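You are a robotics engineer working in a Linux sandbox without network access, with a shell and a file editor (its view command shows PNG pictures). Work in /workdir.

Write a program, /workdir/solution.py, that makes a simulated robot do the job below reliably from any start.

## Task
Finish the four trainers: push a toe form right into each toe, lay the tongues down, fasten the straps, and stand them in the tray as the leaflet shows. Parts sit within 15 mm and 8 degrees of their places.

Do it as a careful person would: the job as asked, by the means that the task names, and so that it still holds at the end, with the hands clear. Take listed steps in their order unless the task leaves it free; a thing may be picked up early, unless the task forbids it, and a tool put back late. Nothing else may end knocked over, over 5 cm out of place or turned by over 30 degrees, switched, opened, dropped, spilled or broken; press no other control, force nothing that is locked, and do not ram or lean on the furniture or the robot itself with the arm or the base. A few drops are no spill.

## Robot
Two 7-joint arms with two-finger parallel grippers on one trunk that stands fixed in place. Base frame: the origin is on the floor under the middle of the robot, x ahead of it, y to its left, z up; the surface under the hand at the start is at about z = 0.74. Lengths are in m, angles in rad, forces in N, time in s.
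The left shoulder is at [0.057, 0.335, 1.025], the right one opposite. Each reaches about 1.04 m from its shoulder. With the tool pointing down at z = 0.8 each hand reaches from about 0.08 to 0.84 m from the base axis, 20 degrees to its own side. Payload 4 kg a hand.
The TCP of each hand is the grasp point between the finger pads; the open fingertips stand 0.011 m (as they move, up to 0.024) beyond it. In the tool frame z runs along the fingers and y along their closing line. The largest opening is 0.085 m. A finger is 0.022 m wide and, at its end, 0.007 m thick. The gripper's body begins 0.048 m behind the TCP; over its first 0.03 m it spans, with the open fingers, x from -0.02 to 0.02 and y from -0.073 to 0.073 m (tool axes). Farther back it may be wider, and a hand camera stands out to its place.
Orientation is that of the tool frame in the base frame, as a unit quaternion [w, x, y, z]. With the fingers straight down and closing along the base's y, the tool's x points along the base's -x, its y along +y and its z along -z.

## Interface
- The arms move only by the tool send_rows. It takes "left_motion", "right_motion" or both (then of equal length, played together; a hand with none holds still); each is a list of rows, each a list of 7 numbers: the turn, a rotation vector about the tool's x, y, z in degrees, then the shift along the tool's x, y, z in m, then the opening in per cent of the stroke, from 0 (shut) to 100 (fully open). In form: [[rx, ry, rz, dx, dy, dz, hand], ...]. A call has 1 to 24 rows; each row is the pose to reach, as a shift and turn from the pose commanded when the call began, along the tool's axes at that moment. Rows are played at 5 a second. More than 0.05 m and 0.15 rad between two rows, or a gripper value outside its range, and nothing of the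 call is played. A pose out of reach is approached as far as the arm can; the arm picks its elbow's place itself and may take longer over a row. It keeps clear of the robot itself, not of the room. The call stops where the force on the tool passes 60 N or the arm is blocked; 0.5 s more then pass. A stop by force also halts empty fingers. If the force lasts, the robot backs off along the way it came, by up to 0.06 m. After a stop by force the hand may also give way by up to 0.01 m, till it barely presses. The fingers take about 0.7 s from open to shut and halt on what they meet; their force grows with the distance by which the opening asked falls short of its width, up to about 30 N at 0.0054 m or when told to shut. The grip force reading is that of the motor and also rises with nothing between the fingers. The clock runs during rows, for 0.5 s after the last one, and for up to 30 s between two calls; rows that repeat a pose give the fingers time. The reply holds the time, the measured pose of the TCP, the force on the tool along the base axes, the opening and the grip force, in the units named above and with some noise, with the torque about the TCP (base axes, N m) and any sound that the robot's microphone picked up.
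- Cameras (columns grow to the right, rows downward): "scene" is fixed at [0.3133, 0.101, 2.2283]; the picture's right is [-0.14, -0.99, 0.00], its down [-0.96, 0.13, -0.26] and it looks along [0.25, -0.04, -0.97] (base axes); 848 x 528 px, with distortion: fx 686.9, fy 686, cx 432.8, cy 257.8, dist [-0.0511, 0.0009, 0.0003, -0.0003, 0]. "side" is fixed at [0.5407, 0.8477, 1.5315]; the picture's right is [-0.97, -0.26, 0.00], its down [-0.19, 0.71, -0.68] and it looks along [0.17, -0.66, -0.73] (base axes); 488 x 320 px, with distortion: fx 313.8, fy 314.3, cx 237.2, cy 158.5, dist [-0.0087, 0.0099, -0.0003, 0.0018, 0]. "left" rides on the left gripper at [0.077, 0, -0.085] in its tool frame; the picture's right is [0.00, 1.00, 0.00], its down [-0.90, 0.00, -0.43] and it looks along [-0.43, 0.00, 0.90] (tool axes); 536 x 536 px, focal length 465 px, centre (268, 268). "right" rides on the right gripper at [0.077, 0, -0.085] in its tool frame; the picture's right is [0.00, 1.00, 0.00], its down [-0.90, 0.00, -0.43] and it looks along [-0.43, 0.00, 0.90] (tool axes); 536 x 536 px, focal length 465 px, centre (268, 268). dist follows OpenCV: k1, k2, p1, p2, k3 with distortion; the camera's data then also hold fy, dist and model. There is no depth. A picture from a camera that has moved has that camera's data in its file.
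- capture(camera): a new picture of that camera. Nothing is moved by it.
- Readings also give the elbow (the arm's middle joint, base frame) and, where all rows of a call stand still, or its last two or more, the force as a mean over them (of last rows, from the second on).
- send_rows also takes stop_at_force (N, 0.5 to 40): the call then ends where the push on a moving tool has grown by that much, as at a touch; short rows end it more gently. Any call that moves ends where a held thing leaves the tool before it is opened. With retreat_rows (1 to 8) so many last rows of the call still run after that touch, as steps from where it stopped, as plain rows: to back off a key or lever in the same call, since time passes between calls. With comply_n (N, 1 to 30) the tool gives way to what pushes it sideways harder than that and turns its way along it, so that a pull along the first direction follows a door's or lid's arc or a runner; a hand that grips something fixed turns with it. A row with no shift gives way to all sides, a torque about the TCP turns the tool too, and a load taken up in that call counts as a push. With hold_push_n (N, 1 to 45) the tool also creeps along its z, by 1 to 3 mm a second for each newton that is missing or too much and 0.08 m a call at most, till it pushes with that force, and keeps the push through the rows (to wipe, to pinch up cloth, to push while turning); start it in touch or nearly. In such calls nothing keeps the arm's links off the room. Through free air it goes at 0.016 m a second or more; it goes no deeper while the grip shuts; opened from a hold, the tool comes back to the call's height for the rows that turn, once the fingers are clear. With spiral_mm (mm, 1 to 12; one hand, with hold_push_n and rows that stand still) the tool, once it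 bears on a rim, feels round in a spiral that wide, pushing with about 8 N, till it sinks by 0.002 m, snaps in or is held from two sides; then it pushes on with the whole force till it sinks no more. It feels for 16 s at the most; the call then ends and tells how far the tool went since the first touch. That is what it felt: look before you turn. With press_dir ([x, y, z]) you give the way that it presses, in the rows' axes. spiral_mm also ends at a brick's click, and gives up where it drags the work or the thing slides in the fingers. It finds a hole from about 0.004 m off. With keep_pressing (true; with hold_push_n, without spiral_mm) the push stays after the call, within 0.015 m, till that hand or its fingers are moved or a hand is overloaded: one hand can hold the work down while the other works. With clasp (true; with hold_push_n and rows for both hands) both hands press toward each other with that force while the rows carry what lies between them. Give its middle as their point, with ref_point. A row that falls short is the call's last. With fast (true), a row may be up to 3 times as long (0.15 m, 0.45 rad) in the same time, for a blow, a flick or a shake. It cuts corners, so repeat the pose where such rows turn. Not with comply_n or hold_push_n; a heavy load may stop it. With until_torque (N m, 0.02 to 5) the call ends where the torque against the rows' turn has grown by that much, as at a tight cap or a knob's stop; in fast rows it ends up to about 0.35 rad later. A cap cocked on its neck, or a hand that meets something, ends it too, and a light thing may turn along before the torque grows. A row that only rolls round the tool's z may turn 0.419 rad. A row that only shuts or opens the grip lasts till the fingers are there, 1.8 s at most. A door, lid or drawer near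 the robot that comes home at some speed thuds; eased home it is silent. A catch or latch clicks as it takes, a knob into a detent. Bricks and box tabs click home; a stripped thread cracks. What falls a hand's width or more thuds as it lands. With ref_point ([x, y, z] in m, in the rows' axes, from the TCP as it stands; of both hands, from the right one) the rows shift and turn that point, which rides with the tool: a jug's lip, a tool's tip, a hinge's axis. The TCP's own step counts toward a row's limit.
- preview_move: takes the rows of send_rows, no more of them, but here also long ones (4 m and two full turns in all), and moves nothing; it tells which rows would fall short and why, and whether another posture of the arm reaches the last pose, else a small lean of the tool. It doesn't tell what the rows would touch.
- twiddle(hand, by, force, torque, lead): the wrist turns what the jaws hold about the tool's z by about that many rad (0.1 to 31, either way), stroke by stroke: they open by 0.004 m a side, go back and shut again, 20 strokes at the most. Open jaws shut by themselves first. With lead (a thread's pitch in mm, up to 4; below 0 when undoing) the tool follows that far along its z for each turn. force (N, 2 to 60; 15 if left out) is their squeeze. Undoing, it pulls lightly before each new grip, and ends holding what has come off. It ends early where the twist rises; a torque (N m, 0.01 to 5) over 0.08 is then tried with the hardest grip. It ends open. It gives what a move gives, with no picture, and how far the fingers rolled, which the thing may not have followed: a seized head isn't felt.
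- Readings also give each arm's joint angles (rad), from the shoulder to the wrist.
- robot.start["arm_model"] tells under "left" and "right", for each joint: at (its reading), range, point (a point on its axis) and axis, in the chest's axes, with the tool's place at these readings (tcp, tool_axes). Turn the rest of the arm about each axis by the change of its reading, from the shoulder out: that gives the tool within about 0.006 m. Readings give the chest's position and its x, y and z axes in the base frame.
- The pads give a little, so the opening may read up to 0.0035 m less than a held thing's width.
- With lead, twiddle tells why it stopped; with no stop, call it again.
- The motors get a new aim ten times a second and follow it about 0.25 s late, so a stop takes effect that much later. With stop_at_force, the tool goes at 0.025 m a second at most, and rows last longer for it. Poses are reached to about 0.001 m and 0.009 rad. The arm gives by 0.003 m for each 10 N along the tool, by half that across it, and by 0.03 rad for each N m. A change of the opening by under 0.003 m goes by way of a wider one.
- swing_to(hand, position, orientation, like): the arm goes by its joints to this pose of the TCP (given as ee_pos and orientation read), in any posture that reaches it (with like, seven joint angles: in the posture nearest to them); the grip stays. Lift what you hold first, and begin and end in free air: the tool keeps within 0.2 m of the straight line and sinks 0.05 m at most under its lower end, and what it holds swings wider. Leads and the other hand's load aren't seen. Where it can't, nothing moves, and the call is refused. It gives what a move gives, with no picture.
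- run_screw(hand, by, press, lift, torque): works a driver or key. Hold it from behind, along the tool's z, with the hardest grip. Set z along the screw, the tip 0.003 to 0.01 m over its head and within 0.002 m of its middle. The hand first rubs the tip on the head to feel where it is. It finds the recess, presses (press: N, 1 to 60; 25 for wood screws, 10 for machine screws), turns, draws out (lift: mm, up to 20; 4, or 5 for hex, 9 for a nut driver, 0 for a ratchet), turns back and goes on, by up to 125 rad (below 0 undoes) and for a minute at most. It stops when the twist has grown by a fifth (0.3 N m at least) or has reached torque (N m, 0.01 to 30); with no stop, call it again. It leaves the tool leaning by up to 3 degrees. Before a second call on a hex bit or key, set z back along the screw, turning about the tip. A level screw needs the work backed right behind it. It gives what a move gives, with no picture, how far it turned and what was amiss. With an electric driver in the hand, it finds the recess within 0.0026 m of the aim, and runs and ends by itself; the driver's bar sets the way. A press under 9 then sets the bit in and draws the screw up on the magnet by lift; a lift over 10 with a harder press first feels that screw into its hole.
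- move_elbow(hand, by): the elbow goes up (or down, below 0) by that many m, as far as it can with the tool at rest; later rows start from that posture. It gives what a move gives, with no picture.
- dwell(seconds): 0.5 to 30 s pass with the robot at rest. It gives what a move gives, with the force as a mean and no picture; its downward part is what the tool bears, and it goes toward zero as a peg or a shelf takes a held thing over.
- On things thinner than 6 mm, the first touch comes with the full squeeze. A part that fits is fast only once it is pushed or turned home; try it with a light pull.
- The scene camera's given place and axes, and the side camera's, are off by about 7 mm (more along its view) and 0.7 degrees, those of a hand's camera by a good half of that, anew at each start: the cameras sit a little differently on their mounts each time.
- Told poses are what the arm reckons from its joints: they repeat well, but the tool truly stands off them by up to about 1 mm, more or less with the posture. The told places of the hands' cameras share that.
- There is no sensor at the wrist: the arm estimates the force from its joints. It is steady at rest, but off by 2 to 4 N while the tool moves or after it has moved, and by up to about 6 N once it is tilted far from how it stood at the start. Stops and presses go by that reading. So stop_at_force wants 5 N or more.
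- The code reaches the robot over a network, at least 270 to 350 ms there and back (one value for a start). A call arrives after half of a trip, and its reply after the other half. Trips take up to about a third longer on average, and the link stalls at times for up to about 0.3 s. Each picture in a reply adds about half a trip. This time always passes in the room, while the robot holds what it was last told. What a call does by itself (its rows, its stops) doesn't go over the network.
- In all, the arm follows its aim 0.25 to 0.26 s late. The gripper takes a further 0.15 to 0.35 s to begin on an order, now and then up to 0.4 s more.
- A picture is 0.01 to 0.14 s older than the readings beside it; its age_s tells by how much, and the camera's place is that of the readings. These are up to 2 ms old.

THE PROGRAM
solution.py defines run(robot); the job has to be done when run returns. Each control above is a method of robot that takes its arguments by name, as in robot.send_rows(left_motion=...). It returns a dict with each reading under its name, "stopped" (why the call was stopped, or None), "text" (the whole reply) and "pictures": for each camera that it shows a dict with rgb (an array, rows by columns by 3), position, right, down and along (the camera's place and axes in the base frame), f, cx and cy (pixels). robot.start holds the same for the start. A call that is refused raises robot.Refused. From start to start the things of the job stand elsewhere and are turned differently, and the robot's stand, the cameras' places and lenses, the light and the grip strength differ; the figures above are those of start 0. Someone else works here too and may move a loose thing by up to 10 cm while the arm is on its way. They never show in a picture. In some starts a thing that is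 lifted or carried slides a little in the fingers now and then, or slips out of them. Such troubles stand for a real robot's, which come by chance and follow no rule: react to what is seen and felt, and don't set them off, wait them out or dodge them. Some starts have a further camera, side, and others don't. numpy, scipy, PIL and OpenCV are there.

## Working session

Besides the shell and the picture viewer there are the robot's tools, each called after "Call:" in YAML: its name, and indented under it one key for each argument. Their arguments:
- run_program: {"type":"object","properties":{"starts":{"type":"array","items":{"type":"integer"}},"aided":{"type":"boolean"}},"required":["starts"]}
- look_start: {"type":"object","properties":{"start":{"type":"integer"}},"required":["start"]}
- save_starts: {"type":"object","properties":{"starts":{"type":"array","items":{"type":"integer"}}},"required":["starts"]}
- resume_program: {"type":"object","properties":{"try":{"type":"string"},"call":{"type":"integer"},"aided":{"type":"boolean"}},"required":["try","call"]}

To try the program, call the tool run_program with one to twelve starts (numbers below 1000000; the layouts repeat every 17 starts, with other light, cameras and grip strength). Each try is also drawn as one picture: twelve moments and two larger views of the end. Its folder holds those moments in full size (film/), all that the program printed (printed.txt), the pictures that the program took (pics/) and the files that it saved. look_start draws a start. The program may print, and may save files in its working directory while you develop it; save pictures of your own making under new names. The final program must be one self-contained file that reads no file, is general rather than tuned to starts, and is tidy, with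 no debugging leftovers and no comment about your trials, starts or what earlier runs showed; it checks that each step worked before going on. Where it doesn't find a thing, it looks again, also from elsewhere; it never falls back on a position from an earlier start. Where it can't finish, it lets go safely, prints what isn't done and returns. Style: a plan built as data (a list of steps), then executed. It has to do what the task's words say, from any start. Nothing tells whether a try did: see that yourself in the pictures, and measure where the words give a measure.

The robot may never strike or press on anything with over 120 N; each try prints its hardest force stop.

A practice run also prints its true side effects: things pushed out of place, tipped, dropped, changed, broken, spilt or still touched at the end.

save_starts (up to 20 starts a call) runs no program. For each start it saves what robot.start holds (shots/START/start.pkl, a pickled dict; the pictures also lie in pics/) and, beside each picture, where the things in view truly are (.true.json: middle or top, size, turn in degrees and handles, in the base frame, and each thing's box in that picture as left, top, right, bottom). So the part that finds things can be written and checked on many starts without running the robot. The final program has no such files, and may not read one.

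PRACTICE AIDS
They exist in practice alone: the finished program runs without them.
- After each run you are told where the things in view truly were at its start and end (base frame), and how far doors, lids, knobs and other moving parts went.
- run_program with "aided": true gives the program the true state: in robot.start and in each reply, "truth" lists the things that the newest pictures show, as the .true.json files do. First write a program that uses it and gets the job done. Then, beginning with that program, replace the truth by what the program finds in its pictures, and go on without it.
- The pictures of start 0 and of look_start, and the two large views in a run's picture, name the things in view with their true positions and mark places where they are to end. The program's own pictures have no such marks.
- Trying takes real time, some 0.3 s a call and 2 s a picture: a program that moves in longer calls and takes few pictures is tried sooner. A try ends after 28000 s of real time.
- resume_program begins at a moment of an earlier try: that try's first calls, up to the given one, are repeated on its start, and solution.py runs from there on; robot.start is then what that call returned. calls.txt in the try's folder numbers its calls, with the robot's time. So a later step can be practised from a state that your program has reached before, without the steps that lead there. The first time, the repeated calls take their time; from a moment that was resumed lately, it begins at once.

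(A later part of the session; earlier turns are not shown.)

```bash
cd /workdir && wc -l src/*.py && cat dev/build.sh && cat dev/ed.py && cat src/1_geometry.py src/2_*.py
```

```text
   147 src/1_geometry.py
   164 src/2_shapes.py
   487 src/3_vision.py
   185 src/4_arms.py
   226 src/5_planner.py
   296 src/6_motions.py
    99 src/7_bench.py
   564 src/8_worker.py
    61 src/9_plan.py
  2229 total
#!/bin/bash
# build.sh [log] : concatenates src/ into solution.py, with the development logging if asked
cd /workdir; cat src/*.py > solution.py; for x in "$@"; do cat dev/$x.py >> solution.py; done; python3 -c "import ast;ast.parse(open('solution.py').read())" && wc -l solution.py
def sub(p,a,b,cnt=1):
    p='/workdir/'+p; s=open(p).read(); assert a in s,(p,a); open(p,'w').write(s.replace(a,b,cnt))
def between(p,a,b,new):
    p='/workdir/'+p; s=open(p).read(); i=s.index(a); j=s.index(b,i) if b else len(s); open(p,'w').write(s[:i]+new+s[j:])
G,SH,V,A,PL,M,B,W,PN=['src/%s.py'%n for n in '1_geometry 2_shapes 3_vision 4_arms 5_planner 6_motions 7_bench 8_worker 9_plan'.split()]
"""Finish four trainers: toe forms in, tongues down, straps fastened, then into the tray.

The hand cameras find the things by fitting their known shapes to the pictures. Each motion is
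chosen from a family of tool poses that is checked for reach and for room, and each step of the
plan is checked by sight before the next one begins.

Poses are 4x4 matrices in metres, angles are in degrees. A thing's own frame has its origin under
its middle, x toward its toe or nose and z up; shapes are given in that frame in millimetres.
"""
import heapq
import itertools
import math
from collections import Counter
from contextlib import suppress
from dataclasses import dataclass, replace
from functools import lru_cache, partial

import cv2
import numpy as np
from scipy.optimize import least_squares
from scipy.spatial import cKDTree
from scipy.spatial.transform import Rotation

HANDS = ("left", "right")
TABLE_Z = 0.74
FULL_GAP = 0.085


class Setback(Exception):
    """Something did not work; the step it belongs to may be tried again."""


class DeadEnd(Setback):
    """Something that trying again will not change."""


# ---------------------------------------------------------------------------------- geometry

def mm(*values):
    return np.array(values, float) / 1000


def turn(axis, degrees):
    c, s = math.cos(math.radians(degrees)), math.sin(math.radians(degrees))
    i, j = {"x": (1, 2), "y": (2, 0), "z": (0, 1)}[axis]
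    matrix = np.eye(3)
    matrix[i, i], matrix[i, j], matrix[j, i], matrix[j, j] = c, -s, s, c
    return matrix


def pose(position=(0, 0, 0), rotation=None):
    matrix = np.eye(4)
    matrix[:3, 3] = position
    if rotation is not None:
        matrix[:3, :3] = rotation
    return matrix


def level(x, y, yaw, z=0.0):
    return pose((x, y, z), turn("z", yaw))


def heading(frame):
    return math.degrees(math.atan2(frame[1, 0], frame[0, 0]))


def wrapped(degrees):
    return (degrees + 180) % 360 - 180


def inverse(frame):
    return pose(-frame[:3, :3].T @ frame[:3, 3], frame[:3, :3].T)


def carry(frame, points):
    return np.asarray(points) @ frame[:3, :3].T + frame[:3, 3]


def shifted(frame, x=0.0, y=0.0, z=0.0):
    return pose((x, y, z)) @ frame


def apart(a, b):
    """Level distance and difference of heading between two poses."""
    return math.dist(a[:2, 3], b[:2, 3]), abs(wrapped(heading(a) - heading(b)))


def aim(yaw=0.0, pitch=0.0, roll=0.0, spin=0.0):
    """Tool rotation: fingers down and camera ahead, then leaning ahead and to the left."""
    lean = turn("z", yaw) @ turn("x", roll) @ turn("y", -pitch)
    return lean @ turn("z", spin) @ np.diag([1.0, -1.0, -1.0])


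def subdivided(start, goals, step, degrees=7.5):
    """Poses after start that lead through the goals in steps no larger than those given."""
    poses = []
    for goal in goals:
        shift = goal[:3, 3] - start[:3, 3]
        twist = Rotation.from_matrix(start[:3, :3].T @ goal[:3, :3]).as_rotvec()
        count = max(1, math.ceil(np.linalg.norm(shift) / step),
                    math.ceil(math.degrees(np.linalg.norm(twist)) / degrees))
        shares = np.arange(1, count + 1)[:, None] / count
        turns = Rotation.from_rotvec(shares * twist).as_matrix()
        poses += [pose(start[:3, 3] + share * shift, start[:3, :3] @ part)
                  for share, part in zip(shares, turns)]
        start = goal
    return poses


def ring(half, z=None):
    """Closed outline in metres from its left half in millimetres."""
    left = np.array([row if z is None else (*row, z) for row in half], float) / 1000
    return np.vstack([left, left[::-1] * (1, -1, 1)])


def resampled(line, count):
    run = np.r_[0, np.cumsum(np.linalg.norm(np.diff(line, axis=0), axis=1))]
    marks = np.linspace(0, run[-1], count)
    return np.column_stack([np.interp(marks, run, column) for column in line.T])


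def skin(*lines, spacing=0.008):
    """Points on the surface that spans the given lines."""
    length = max(np.linalg.norm(np.diff(line, axis=0), axis=1).sum() for line in lines)
    lines = [resampled(line, math.ceil(length / spacing) + 1) for line in lines]
    points = [lines[0]]
    for lower, upper in zip(lines, lines[1:]):
        points += [np.linspace(a, b, math.ceil(math.dist(a, b) / spacing) + 1)[1:]
                   for a, b in zip(lower, upper)]
    return np.vstack(points)


def lattice(xs, ys, z):
    """A level grid of points in metres from its marks in millimetres."""
    return np.stack(np.meshgrid(xs, ys, z, indexing="ij"), -1)[:, :, 0] / 1000


def corners(boxes):
    """Corner points of boxes given as rows (x0, x1, y0, y1, z0, z1)."""
    picks = list(itertools.product((0, 1), (2, 3), (4, 5)))
    return np.asarray(boxes)[:, picks]


def ramp(value, low, high):
    return np.clip((value - low) / (high - low), 0, 1)


# ------------------------------------------------------------------------------------ shapes

SOLE = [(-113, 0), (-110, 15), (-100, 29), (-85, 37), (-65, 38), (-40, 38), (-10, 40), (20, 42),
        (50, 43), (80, 38), (100, 30), (114, 17), (121, 0)]
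UPPER = [(-103, 0), (-98, 16), (-80, 28), (-50, 34), (-20, 38), (20, 39), (50, 38), (80, 32),
         (100, 22), (113, 0)]
COLLAR = [(-113, 0, 102), (-109, 11, 101), (-97, 19, 96), (-80, 23, 86), (-60, 28, 81),
          (-45, 31, 85), (-30, 33, 88), (-10, 33, 81), (10, 30, 73), (24, 17, 69), (30, 0, 68)]
OPENING = [(-104, 0, 102), (-100, 9, 99), (-80, 15, 86), (-60, 19, 81), (-45, 22, 85),
           (-30, 25, 88), (-10, 26, 80), (5, 22, 73), (18, 14, 68), (24, 0, 66)]
INSOLE = [(-100, 0), (-98, 16), (-80, 26), (-50, 27), (-20, 28), (20, 33), (100, 30)]
TOE_MESH = [(68, 0, 57), (66, 11, 56), (58, 20, 56), (50, 26, 54), (70, 25, 51), (90, 19, 49),
            (102, 10, 48), (106, 0, 48)]
TONGUE = [(0, 0, 0), (-8, 22, 3), (-11, 27, 30), (-10, 27, 50), (-7, 16, 66), (-3, 0, 73)]
STRAP_OPEN = [(38, 62), (54, 80), (65, 111), (84, 130), (85, 150), (70, 173)]
STRAP_SHUT = [(39, 62), (34, 80), (20, 92), (0, 96), (-20, 92), (-34, 80), (-40, 60)]
FORM_SECTIONS = [(-57.5, 15.3, 39.2), (-45, 21.1, 38.8), (-30, 25.4, 37.7), (-15, 29.3, 36),
                 (0, 30.1, 33.5), (15, 29.8, 30.4), (30, 27.9, 26.8), (42, 23.3, 22.5),
                 (50, 17.5, 17.5), (55, 10.1, 10.4), (57.5, 5.1, 1.3)]
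FORM_ARCHES = [np.array([mm(x, width * math.cos(t), height * abs(math.sin(t)) ** 1.22)
                         for t in np.linspace(0, math.pi, 11)])
               for x, width, height in FORM_SECTIONS]
FORM_SHELL = skin(*FORM_ARCHES)
TAIL_HOLES = ring([(-6.7, 7.6, -1.5), (-17, 7.4, -2.5), (-4.4, 14.7, -8.5), (-14, 13, -9.5)])  # from the sticker
UPTURN = pose(mm(2.5, 0, 32), turn("y", 11) @ turn("x", 180))  # how a form lies on its back
ON_SIDE = pose(mm(0, 20, 0), turn("x", 90))
ON_NOSE = pose(mm(57, 0, 3), turn("y", 59)) @ pose(mm(-57, 0, 0))  # from where it settles on its base
WAIST = 0.048  # the opening at which a form is held
RIM = 0.058
WAIST_HEIGHT = 0.016  # just under its shoulders, which keep it from sliding out
FORK = 0.038  # the opening that fits round a form's rear without squeezing it
FORM_SPREAD = 47  # mm from its middle at which a form bears on the table, on the whole
TRAY_HALF = mm(131, 212)
TRAY_HEIGHT = 0.024
TRAY_FLOOR = 0.005
BAY_WIDTH = 0.104


def disc(x, z, radius):
    angles = np.linspace(0, 2 * math.pi, 12, endpoint=False)
    return np.array([mm(x + radius * math.cos(t), radius * math.sin(t), z) for t in angles])


def rectangle(half_x, half_y, z):
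    return np.array([(-half_x, -half_y, z), (half_x, -half_y, z), (half_x, half_y, z),
                     (-half_x, half_y, z), (-half_x, -half_y, z)])


def tongue_outline(down):
    return carry(pose(mm(31, 0, 68), turn("y", -60 if down else 0)), ring(TONGUE))


def strap_edges(side, shut):
    bends = STRAP_SHUT if shut else STRAP_OPEN
    return [np.array([mm(x, side * y, z) for y, z in bends]) for x in (-8, 14)]


@lru_cache(maxsize=None)
def shoe_surface(side, tongue_down, strapped):
    tongue = tongue_outline(tongue_down)
    half = len(tongue) // 2
    return np.vstack([skin(ring(SOLE, 3), ring(SOLE, 27), ring(UPPER, 45), ring(COLLAR)),
                      skin(tongue[:half], tongue[[0, half]], tongue[half:][::-1]),
                      skin(*strap_edges(side, strapped))])


@dataclass(eq=False)
class Thing:
    pose: np.ndarray

    def cloud(self):
        return carry(self.pose, self.surface)

    def __str__(self):
        return type(self).__name__.lower()


@dataclass
class Seat:
    """How a form sits in a shoe."""

    shortfall: float = math.inf  # mm by which it is short of the toe
    skew: float = 0.0  # mm by which its tail lies left of the middle
    lie: str = "flat"  # or "perched" on the collars, "standing" between them, or "rolled" over


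@dataclass(eq=False)
class Shoe(Thing):
    colour: str
    side: int  # where the strap is hinged: +1 (its left) on a right shoe, -1 on a left shoe
    seat: Seat = None
    tongue_down: bool = False
    strapped: bool = False

    @property
    def filled(self):
        return bool(self.seat) and self.seat.shortfall < 4.5 and abs(self.seat.skew) < 7

    @property
    def surface(self):
        return shoe_surface(self.side, self.tongue_down, self.strapped)

    def __str__(self):
        return f"{self.colour} {'right' if self.side > 0 else 'left'} trainer"


@dataclass(eq=False)
class Form(Thing):
    upturned: bool = False

    @property
    def surface(self):
        return carry(UPTURN, FORM_SHELL) if self.upturned else FORM_SHELL

    def crowds(self, frame):
        """Whether a shoe in that pose would leave no room for the fingers beside this form."""
        return bool(np.all(np.abs(carry(inverse(frame), self.pose[:3, 3])[:2]) < mm(140, 112)))


class Tray(Thing):
    """Its x runs along the bays, away from the wall that is labelled for the heels."""

    surface = np.vstack(
        [skin(rectangle(*TRAY_HALF, 0.008), rectangle(*TRAY_HALF, TRAY_HEIGHT),
              rectangle(*(TRAY_HALF - 0.004), TRAY_HEIGHT))]
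        + [skin(np.array([(x, k * BAY_WIDTH, 0.012) for x in (-TRAY_HALF[0], TRAY_HALF[0])]))
           for k in (-1, 0, 1)])

    def bay(self, number):
        """Middle of a bay's floor, counted from the left as seen from the heel side."""
        return self.pose @ pose((0, (1.5 - number) * BAY_WIDTH, TRAY_FLOOR))

    def holds(self, point):
        return bool(np.all(np.abs(carry(inverse(self.pose), point)[:2]) < TRAY_HALF))


class Leaflet(Thing):
    """A card folded like a tent; its origin is the middle of its front edge."""

    edges = [mm((x, -210, z), (x, 210, z)) for x, z in ((0, 0), (170, 235), (220, 0))]
    surface = skin(*edges, spacing=0.012)


def finger_reach(gap):
    """How far the fingertips stand beyond the TCP; they swing forward as they close."""
    return 0.011 + 0.95 * (math.sqrt(0.05715 ** 2 - (gap / 2 - 0.005) ** 2) - 0.0431)


def hand_boxes(gap):
    """The half y > 0 of the hand as boxes in the tool frame, from the fingertip to the wrist."""
    h, tip, wide = 500 * gap, 1000 * finger_reach(gap), gap / FULL_GAP
    return mm((-11, 11, h, h + 8, tip - 10, tip),
              (-11, 11, h, h + 14, tip - 40, tip - 10),
              (-14, 14, h, h + 22, tip - 46, tip - 38),
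              (-20, 20, h, h + 31, tip - 60, tip - 45),
              (-20, 20, 0, 46 + 27 * wide, tip - 75, tip - 60),
              (-20, 20, 0, 62 + 11 * wide, -95, tip - 75),
              (-38, 38, 0, 42, -165, -65),
              (30, 100, 0, 24, -120, -80),
              (-60, -30, 0, 20, -120, -84),
              (40, 95, 0, 45, -168, -140),
              (-48, 48, 0, 48, -350, -140))
```

```bash
cd /workdir && cat src/3_*.py
```

```text
# ------------------------------------------------------------------------------------ vision

CAMERA_MOUNT = pose((0.077, 0, -0.085), turn("y", -25.5) @ turn("z", 90))
TABLE_TINT = np.float32([0.62, 1.0, 0.78])

# For each kind of patch in a thing's outline: how well each class of pixel speaks for it.
PATCHES = {
    "around": {},
    "leather": {"white": 1, "grey": 0.2, "blue": 0.5, "green": 0.5, "table": -1, "dark": -1},
    "blue": {"blue": 2, "table": -1, "dark": -1},
    "green": {"green": 2, "table": -0.5, "dark": -1},
    "lining": {"white": 0.5, "grey": 0.5, "table": -0.5, "dark": -0.3},
    "black": {"dark": 1, "white": -1, "grey": -1, "table": -1, "blue": -1, "green": -1},
    "gloss": {"dark": 1, "white": -1, "grey": 0.3, "table": -0.5, "blue": -1, "green": -1},
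    "hollow": {"dark": 1, "white": -1, "grey": 0.5, "table": 0.1},
    "sticker": {"white": 2, "grey": 1, "dark": -2},
    "tongue": {"white": 0.8, "grey": 0.4, "blue": 0.8, "green": 0.8, "table": -0.5},
    "strap": {"white": 0.5, "grey": 0.1, "table": -0.5, "dark": -0.5},
    "plain": {"white": 1, "grey": 1, "table": -1, "dark": -1},
    "shaded": {"white": 1, "grey": 1, "table": -1, "dark": -0.2},
}
PATCH_CODES = {name: code for code, name in enumerate(PATCHES, 1)}


@lru_cache(maxsize=None)
def shoe_patches(colour, side, tongue_down, strapped):
    rear, front = strap_edges(side, strapped)
    parts = [("leather", np.vstack([ring(SOLE, 3), ring(SOLE, 27), ring(UPPER, 45)]), "hull"),
             ("leather", np.vstack([ring(UPPER, 45), ring(COLLAR)]), "hull"),
             (colour, ring(TOE_MESH), "outline"),
             ("lining", ring(OPENING), "outline"),
             ("black", ring(INSOLE, 24), "lining"),
             ("sticker", disc(-60, 24, 10), "black"),
             ("tongue", tongue_outline(tongue_down), "hull")]
    parts += [("strap", np.vstack([rear[i:i + 2], front[i:i + 2]]), "hull")
              for i in range(len(rear) - 1)]
    toe_inward = level(0, 0, 1.15 * side)
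    return [(kind, carry(toe_inward, points), manner) for kind, points, manner in parts]


@lru_cache(maxsize=None)
def form_patches(upturned):
    shell = carry(UPTURN if upturned else pose(), np.vstack(FORM_ARCHES))
    body = [("around", shell * (1.2, 1.35, 1), "hull"), ("black", shell, "hull")]
    if upturned:
        return body + [("hollow", shell * (0.85, 0.65, 0.6) + mm(-6, 0, 2), "hull")]
    return body + [("gloss", shell * (0.8, 0.55, 0.6) + mm(-4, 0, 12), "hull"),
                   ("sticker", disc(-31, 37.5, 8), "outline")]


def patches(thing):
    """How a thing looks: (kind, points, how it is drawn or what it shows through), in order."""
    if isinstance(thing, Shoe):
        return shoe_patches(thing.colour, thing.side, thing.tongue_down, thing.strapped)
    if isinstance(thing, Form):
        return form_patches(thing.upturned)
    if isinstance(thing, Tray):
        body = np.vstack([rectangle(*TRAY_HALF, TRAY_HEIGHT), rectangle(*(TRAY_HALF - 0.003), 0)])
        return [("around", body * (1.1, 1.06, 1), "hull"), ("shaded", body, "hull")]
    return [("plain", np.vstack(thing.edges), "hull")]


def classify(rgb):
    """Soft classes of the pixels; the table's own green serves to even out light and cast."""
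    image = cv2.GaussianBlur(rgb.astype(np.float32), (0, 0), 1.0) + 8
    red, green, blue = np.log(image).transpose(2, 0, 1)
    cloth = (2 * green - red - blue > 0.55) & (green - blue > 0.15) & (image[..., 1] > 70)
    unclipped = ramp(image.min(2), 250, 228)
    reference = np.median(image[cloth], 0) if cloth.mean() > 0.01 else 150 * TABLE_TINT
    image *= TABLE_TINT / reference
    red, green, blue = np.log(image).transpose(2, 0, 1)
    over_red, over_blue = green - red, green - blue
    cloth = (cloth & (image[..., 1] > 0.6) & (over_blue > 0.17)).astype(np.float32)
    light = ((cv2.blur(cloth * image[..., 1], (201, 201)) + 0.02)
             / (cv2.blur(cloth, (201, 201)) + 0.02))
    bright = image[..., 1] / light
    speckle = cv2.getStructuringElement(cv2.MORPH_ELLIPSE, (7, 7))
    dark = ramp(cv2.morphologyEx(bright, cv2.MORPH_OPEN, speckle), 0.62, 0.44)
    tinted = ramp(over_red, 0.17, 0.33) * (1 - dark) * unclipped
    table = tinted * ramp(over_blue - 0.25 * over_red, -0.02, 0.05)
    mesh = ramp(over_blue, -0.10, -0.20) * (1 - dark - tinted) * unclipped
    plain = 1 - dark - tinted - mesh
    white = plain * ramp(bright, 1.0, 1.35)
    return {"dark": dark, "table": table, "green": tinted - table, "blue": mesh,
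            "white": white, "grey": plain - white,
            "dyed": ramp(np.abs(np.maximum(green, blue) - red), 0.2, 0.35) * unclipped}, bright


def roughness(image, scale):
    return np.std(image - cv2.GaussianBlur(image, (0, 0), scale))


def tool_of(shot):
    told = pose(shot["position"], np.column_stack([shot[k] for k in ("right", "down", "along")]))
    return told @ inverse(CAMERA_MOUNT)


def sight_pads(shots):
    """Points on the edges of the open pads (tool frame) and the directions in which they show."""
    tip, half = finger_reach(FULL_GAP), FULL_GAP / 2
    edges = [((-0.007, half, tip), (0.007, half, tip), -1),
             ((-0.011, half, tip - 0.005), (-0.011, half, tip - 0.028), -1),
             ((0.011, half + 0.0013, tip - 0.005), (0.011, half + 0.0013, tip - 0.022), 1)]
    spots = np.vstack([np.linspace(a, b, 16) * (1, s, 1) for a, b, _ in edges for s in (1, -1)])
    brighter = np.repeat([way * s for _, _, way in edges for s in (1, -1)], 16)
    greys = [np.log(shot["rgb"].astype(np.float32).mean(2) + 8) for shot in shots]
    focus, centre = shots[0]["f"], np.array([shots[0]["cx"], shots[0]["cy"]]) - 0.5

    def directions(changes):
        seen = carry(inverse(CAMERA_MOUNT), spots) - changes[:, None, :3]
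        roll = changes[:, None, 3:] / 0.06 * (1, -1)
        return (seen[..., :2] + roll * seen[..., 1::-1]) / seen[..., 2:]

    best = np.zeros(4)
    for step, count, rolls, blur in ((0.0012, 15, 0, 3), (0.0004, 4, 4, 1.5), (0.0001, 4, 4, 1)):
        slope = np.median([np.gradient(cv2.GaussianBlur(grey, (0, 0), blur), axis=1) * blur
                           for grey in greys], 0)
        span = range(-count, count + 1)
        grid = best + step * np.array(list(itertools.product(span, span, span,
                                                             range(-rolls, rolls + 1))))
        slopes = (cv2.remap(slope, np.float32(directions(part) * focus + centre), None,
                            cv2.INTER_LINEAR) for part in np.array_split(grid, 30))
        best = grid[np.hstack([np.tanh(4 * brighter * part).mean(1) for part in slopes]).argmax()]
    return spots, directions(best[None])[0]


def matched_rays(shots):
    """For each pair of pictures: both tool poses and the rays to the features that they share."""
    sift, matcher = cv2.SIFT_create(contrastThreshold=0.02), cv2.BFMatcher()
    marked = []
    for shot in shots:
        marks, traits = sift.detectAndCompute(cv2.cvtColor(shot["rgb"], cv2.COLOR_RGB2GRAY), None)
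        if len(marks) > 10:
            plane = (np.array([m.pt for m in marks]) + 0.25 - (shot["cx"], shot["cy"])) / shot["f"]
            marked.append((tool_of(shot), np.column_stack([plane, np.ones(len(marks))]), traits))
    pairs = []
    for (tool_a, rays_a, traits_a), (tool_b, rays_b, traits_b) in itertools.combinations(marked, 2):
        sure = [(first.queryIdx, first.trainIdx)
                for first, second in matcher.knnMatch(traits_a, traits_b, k=2)
                if first.distance < 0.7 * second.distance]
        if len(sure) > 10 and math.dist(tool_a[:3, 3], tool_b[:3, 3]) > 0.05:
            in_a, in_b = np.array(sure).T
            pairs.append((tool_a, tool_b, rays_a[in_a], rays_b[in_b]))
    return pairs


def calibrate_mount(shots):
    """The camera's true pose on the hand: the pads show where they are and shared rays meet."""
    spots, shown = sight_pads(shots)
    pairs, focus = matched_rays(shots), shots[0]["f"]

    def mount(change):
        return CAMERA_MOUNT @ pose(change[:3], Rotation.from_rotvec(change[3:]).as_matrix())

    def misfit(change):
        seen = carry(inverse(mount(change)), spots)
        errors = [focus * (seen[:, :2] / seen[:, 2:] - shown).ravel(), change[3:] / 0.02]
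        for tool_a, tool_b, rays_a, rays_b in pairs:
            link = inverse(tool_a @ mount(change)) @ tool_b @ mount(change)
            normals = np.cross(link[:3, 3], rays_b @ link[:3, :3].T)
            errors.append(focus * (normals * rays_a).sum(1) / np.linalg.norm(normals, axis=1))
        return np.concatenate(errors)

    change = np.zeros(6)
    for tolerance in (8.0, 2.0, 0.6):
        change = least_squares(misfit, change, loss="cauchy", f_scale=tolerance, x_scale=0.005).x
    return mount(change)


class Picture:
    """A hand camera's picture, with the parts that the hand itself hides masked."""

    def __init__(self, shot, mount, gap):
        self.tool = tool_of(shot)
        self.camera = self.tool @ mount
        self.focus, self.centre = shot["f"], np.array([shot["cx"], shot["cy"]]) - 0.5
        self.classes, self.bright = classify(shot["rgb"])
        self.size = self.bright.shape
        hidden = np.zeros(self.size, np.uint8)
        for box, side in itertools.product(corners(hand_boxes(gap)[:4]), (1, -1)):
            self.fill(hidden, carry(self.tool, box * (1, side, 1)), 1)
        self.free = cv2.dilate(hidden, np.ones((13, 13))) == 0
        self.evidence = np.stack([np.zeros(self.size, np.float32)] + [
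            sum((weight * self.classes[name] for name, weight in weights.items()),
                np.zeros(self.size, np.float32)) for weights in PATCHES.values()])

    def project(self, points):
        seen = carry(inverse(self.camera), points)
        return seen[..., :2] / np.maximum(seen[..., 2:], 0.02) * self.focus + self.centre

    def ground(self, pixels, height):
        """Where the pixels' rays are at that height over the table."""
        rays = (pixels - self.centre) / self.focus @ self.camera[:3, :2].T + self.camera[:3, 2]
        drop = TABLE_Z + height - self.camera[2, 3]
        return self.camera[:3, 3] + rays * drop / np.minimum(rays[..., 2:], -0.05)

    def sample(self, image, points):
        """The image at a grid of points, and which of them are in plain view."""
        u, v = np.float32(self.project(points)).transpose(2, 0, 1)
        return (cv2.remap(image, u, v, cv2.INTER_LINEAR),
                cv2.remap(np.float32(self.free), u, v, cv2.INTER_LINEAR) > 0.99)

    def fill(self, canvas, points, code, hull=True):
        outline = np.int32(np.round(self.project(points) * 16))
        cv2.fillPoly(canvas, [cv2.convexHull(outline) if hull else outline], code, shift=4)

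    def draw(self, thing):
        canvas = np.zeros(self.size, np.uint8)
        for kind, points, manner in patches(thing):
            points = carry(thing.pose, points)
            if manner in PATCH_CODES:
                layer = np.zeros_like(canvas)
                self.fill(layer, points, PATCH_CODES[manner])
                canvas[(layer == canvas) & (layer > 0)] = PATCH_CODES[kind]
            else:
                self.fill(canvas, points, PATCH_CODES[kind], manner == "hull")
        return canvas

    def besides(self, things):
        """Mask of what is hidden neither by the hand nor by these things."""
        covered = np.zeros(self.size, np.uint8)
        for thing in things:
            covered |= self.draw(thing) > PATCH_CODES["around"]
        return self.free & (cv2.dilate(covered, np.ones((5, 5))) == 0)

    def score(self, thing, mask):
        canvas = (self.draw(thing) * mask).ravel()
        pixels = np.flatnonzero(canvas)
        return float(self.evidence.reshape(len(self.evidence), -1)[canvas[pixels], pixels].sum())

    def pixel_area(self, place):
        return (carry(inverse(self.camera), place)[2] / self.focus) ** 2

    def in_view(self, thing, mask):
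        u, v = np.float32(self.project(thing.cloud()[None, ::5])).transpose(2, 0, 1)
        return float(cv2.remap(np.float32(mask), u, v, cv2.INTER_NEAREST).mean())

    def blobs(self, image, mask, height, least_area):
        """Middles of the blobs of a class that cover at least that area, largest first."""
        solid = cv2.morphologyEx(np.uint8((image > 0.5) & mask), cv2.MORPH_OPEN, np.ones((7, 7)))
        _, _, stats, middles = cv2.connectedComponentsWithStats(solid)
        found = []
        for pixels, middle in zip(stats[1:, cv2.CC_STAT_AREA], middles[1:]):
            place = self.ground(middle, height)
            area = pixels * self.pixel_area(place)
            if area > least_area:
                found.append((area, place))
        return [place for _, place in sorted(found, key=lambda entry: -entry[0])]


def likeness(thing, picture, mask):
    """From 0 to 1: how well the least convincing visible patch of a thing matches."""
    if isinstance(thing, Shoe):
        tests = [(thing.colour, thing.colour), ("black", "dark"),
                 ("leather", "white", "grey", thing.colour)]
    elif isinstance(thing, Form):
        tests = [("black", "dark"), ("around", "table", "grey", "white")]
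    else:
        tests = [("shaded", "white", "grey", "dark"), ("around", "table", "dark")]
    canvas, shares = picture.draw(thing) * mask, []
    for kind, *names in tests:
        patch = canvas == PATCH_CODES[kind]
        if patch.sum() * picture.pixel_area(thing.pose[:3, 3]) > 0.0008:
            shares.append(sum(picture.classes[name][patch].mean() for name in names))
    return min(shares, default=0.0)


def slide_on_table(x, y, swing):
    return level(x, y, math.degrees(swing))


def fit(thing, views, first=0.008, last=0.0004, change=slide_on_table):
    """Move a copy of a thing till it best explains the views (picture, mask); with its score."""
    lever = 0.6 * np.abs(thing.surface).max()
    moves = [np.array(move) * sign for sign in (1, -1)
             for move in ((1, 0, 0), (0, 1, 0), (0, 0, 1), (0, 0.7, 0.7), (0, 0.7, -0.7))]

    def score(candidate):
        return sum(picture.score(candidate, mask) for picture, mask in views)

    best, step = score(thing), first
    for _ in range(60):
        before = best
        for x, y, swing in np.array(moves) * step:
            candidate = replace(thing, pose=thing.pose @ change(x, y, swing / lever))
            value = score(candidate)
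            if value > best:
                best, thing = value, candidate
        if best == before:
            step /= 2
            if step < last:
                break
    return best, thing


def best_fit(guesses, views, keep=2, first=0.008):
    guesses = sorted(guesses, key=lambda guess: -sum(p.score(guess, mask) for p, mask in views))
    rough = [fit(guess, views, first, 0.002) for guess in guesses[:keep]]
    return fit(max(rough, key=lambda entry: entry[0])[1], views, 0.001)[1]


def poses_around(place, offset, turns, z=TABLE_Z):
    """Poses of every heading that put a thing's point (offset, 0) at a place."""
    return [level(*place[:2], yaw, z) @ pose((-offset, 0, 0)) for yaw in turns]


def find_shoes(picture, kinds, others=()):
    """Upright shoes in a picture, each a copy of that one of the kinds which it resembles most."""
    found = []
    for colour in sorted({kind.colour for kind in kinds}):
        for toe in picture.blobs(picture.classes[colour], picture.besides(others), 0.052, 0.0008):
            mask = picture.besides([*others, *found])
            guesses = [replace(kind, pose=frame) for kind in kinds if kind.colour == colour
                       for frame in poses_around(toe, 0.081, range(0, 360, 12))]
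            shoe = best_fit(guesses, [(picture, mask)], keep=3)
            if picture.in_view(shoe, mask) > 0.55 and likeness(shoe, picture, mask) > 0.6:
                found.append(shoe)
    return found


def lies_upturned(form, picture):
    """Whether neither end of a form shows the sticker; as believed unless both are in view."""
    ends = carry(form.pose, [disc(x, 37.5, 5.5) for x in (-31, 31)])
    values, seen = picture.sample(picture.bright, ends)
    return bool(np.percentile(values, 75, axis=1).max() < 1.2) if seen.all() else form.upturned


def find_stickers(picture, mask):
    """Places of the small bright spots that have dark all round them."""
    _, _, stats, middles = cv2.connectedComponentsWithStats(np.uint8((picture.bright > 1.2) & mask))
    places = picture.ground(middles[1:], 0.04)
    return [place for place, pixels in zip(places, stats[1:, cv2.CC_STAT_AREA])
            if 5e-5 < pixels * picture.pixel_area(place) < 4e-4
            and picture.sample(picture.classes["dark"], place + disc(0, 0, 14)[None])[0].mean() > 0.6]


def find_forms(picture, tray, mask):
    """Forms by their stickers, which tells neighbours apart, and then in the dark that is left."""
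    def fitted(guesses, first):
        return best_fit(guesses, [(picture, mask & picture.besides(found))], 3, first)

    def round_about(place, offset):
        floor = TABLE_Z + (TRAY_FLOOR if tray and tray.holds(place) else 0)
        return map(Form, poses_around(place, offset, range(0, 360, 15), floor))

    def holes_ahead(frame):
        nose = carry(frame, lattice(range(30, 47), range(-14, 15), 10))
        return roughness(np.log(picture.sample(picture.bright, nose)[0] + 0.05), 2.5)

    def is_new(place):
        return all(math.dist(place[:2], form.pose[:2, 3]) > 0.045 for form in found)

    def convinces(form):
        own = mask & picture.besides(other for other in found if other is not form)
        return picture.in_view(form, own) > 0.6 and likeness(form, picture, own) > 0.58

    found = []
    for sticker in filter(is_new, find_stickers(picture, mask)):
        found.append(fitted(round_about(sticker, -0.031), 0.004))
    blobs = picture.blobs(picture.classes["dark"], mask & picture.besides(found), 0.02, 0.0014)
    for middle in filter(is_new, blobs):
        form = fitted(round_about(middle, 0), 0.016)
        frames = [form.pose, form.pose @ level(0, 0, 180)]
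        upturned = Form(min(frames, key=holes_ahead), True)
        found.append(fitted([upturned] if lies_upturned(form, picture) else map(Form, frames), 0.008))
    return list(filter(convinces, found))


def plain_blobs(views, height, least_area):
    return [middle for picture, mask in views for middle in picture.blobs(
        picture.classes["grey"] + picture.classes["white"], mask, height, least_area)]


def find_tray(pictures, others):
    views = [(picture, picture.besides(others)) for picture in pictures]
    guesses = [Tray(frame) for middle in plain_blobs(views, TRAY_HEIGHT, 0.02)
               for frame in poses_around(middle, 0, range(-90, 90, 15))]
    guesses = [guess for guess in guesses if any(p.in_view(guess, p.free) > 0.6 for p in pictures)]
    if guesses:
        tray = best_fit(guesses, views, keep=3, first=0.032)
        if any(picture.in_view(tray, picture.free) > 0.6 and likeness(tray, picture, mask) > 0.75
               for picture, mask in views):
            return tray
    return None


def find_leaflet(pictures, table, others):
    views = [(picture, picture.besides(others)) for picture in pictures]
    guesses = [Leaflet(frame) for middle in plain_blobs(views, 0.055, 0.015)
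               if table.right < middle[1] < table.left and middle[0] > table.front
               for frame in poses_around(middle, 0.04, (-15, 0, 15))]
    return best_fit(guesses, views, first=0.032) if guesses else None


@dataclass
class Table:
    front: float
    right: float
    left: float

    def bears(self, points):
        x, y = points[:, 0], points[:, 1]
        return x.min() > self.front + 0.01 and y.min() > self.right and y.max() < self.left

    def mask(self, picture):
        pixels = np.dstack(np.meshgrid(*map(np.arange, picture.size[::-1])))
        x, y, _ = picture.ground(pixels, 0).transpose(2, 0, 1)
        return (x > self.front + 0.004) & (y > self.right + 0.004) & (y < self.left - 0.004)


def find_table(pictures):
    """The table's edges: where its green ends, seen from above, with a drop in brightness."""
    step = 0.002
    xs, ys = np.arange(0.3, 1.05, step), np.arange(-1.0, 1.0, step)
    grid = np.stack(np.meshgrid(xs, ys, TABLE_Z, indexing="ij"), -1)[:, :, 0]
    layers = [picture.sample(picture.classes["table"] * np.minimum(picture.bright, 1) ** 2, grid)
              for picture in pictures]
    cloth = np.max([values * seen for values, seen in layers], 0)

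    def span(profile, places):
        inside = np.flatnonzero(profile > 0.65)
        if not len(inside):
            raise Setback("the table is not in view")
        return places[inside[0]], places[inside[-1]]

    return Table(span(np.percentile(cloth, 92, axis=1), xs)[0],
                 *span(np.percentile(cloth, 85, axis=0), ys))


def label_contrast(picture, tray):
    """How much brighter the middle of the tray's heel wall is than the rest; None if unseen."""
    ys, zs = np.arange(-0.09, 0.091, 0.003), np.arange(0.003, 0.018, 0.001)
    wall = np.stack(np.meshgrid(0.002 - TRAY_HALF[0], ys, zs, indexing="ij"), -1)[0]
    values, seen = picture.sample(picture.bright, carry(tray.pose, wall))
    if seen.mean() < 0.95:
        return None
    columns = values.mean(1)
    return float(np.median(columns[np.abs(ys) < 0.04]) / np.median(columns[np.abs(ys) > 0.052]))


def form_seat(picture, shoe):
    """How the form sits in a shoe, told by its sticker; None if only the plain insole shows."""
    def brightness(points):
        return picture.sample(picture.bright, carry(shoe.pose, points))[0]

    def find_disc(places, radius, by_collar=False):
        """The likeliest bright disc in the dark; it may touch the tongue ahead, or a collar."""
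        places = places.reshape(-1, 3)
        inside, outside = (ramp(brightness(places[:, None] + disc(0, 0, size)), 0.35, 0.6)
                           for size in (0.8 * radius, 1.3 * radius))
        outside = np.sort(outside)[:, :9] if by_collar else outside[:, 2:-1]
        contrasts = inside.mean(1) - outside.mean(1)
        return places[contrasts.argmax()], contrasts.max()

    def tail_offset():
        frames = [level(*sticker[:2] + mm(x, y / 2), yaw, sticker[2])
                  for x in range(-2, 3) for y in range(-4, 5) for yaw in range(-18, 19, 2)]
        shade = np.log(np.minimum(picture.bright, 0.6))
        holes = np.array([carry(shoe.pose @ frame, TAIL_HOLES) for frame in frames])
        shades = picture.sample(shade - cv2.GaussianBlur(shade, (0, 0), 3.5), holes)[0]
        return 1000 * carry(frames[shades.mean(1).argmin()], mm(-26, 0, 0))[1]

    if roughness(brightness(lattice(range(-30, 12), range(-9, 10), 50)), 4) < 0.023:
        return None
    if find_disc(lattice(range(-67, -53), range(-6, 7), 24), 9.8)[1] < 0.8:  # the heel's label is hidden
        (x, y, _), contrast = find_disc(lattice(range(-62, -20), range(-16, 17), 61.5), 8.5, True)
        return Seat(19 - 1000 * x, 1300 * y) if contrast > 0.7 else Seat(lie="rolled")
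    sticker, contrast = find_disc(lattice(range(-52, 25), range(-16, 17), 61.5), 8)
    x, y, _ = 1000 * sticker
    along = brightness(sticker + lattice(range(-9, 10), range(-5, 6), 0)).max(1)
    foreshortened = x < 8 and (along > 0.6 * along.max()).sum() < 10
    if contrast > (0.48 if x > 12 else 0.55) and not foreshortened:
        return Seat(19 - x, tail_offset() if x > 8 else 1.3 * y)
    return Seat(lie="perched" if x < -22 else "standing")


def closures(picture, shoe):
    """Whether a shoe's tongue lies down and its strap runs across it, as seen from above."""
    def dyed(*lines):
        points = carry(shoe.pose, skin(*lines, spacing=0.002))
        return picture.sample(picture.classes["dyed"], points[None])[0].mean()

    tongue = dyed(*(mm((x, -15, z), (x, 15, z)) for x, z in ((-13, 93), (-23, 99))))
    uncovered = dyed(*(mm(*((x, shoe.side * y, z) for y, z in STRAP_SHUT[2:6])) for x in (-3, 7)))
    return bool(tongue > 0.4), bool(tongue > 0.4 and uncovered < 0.1)
```

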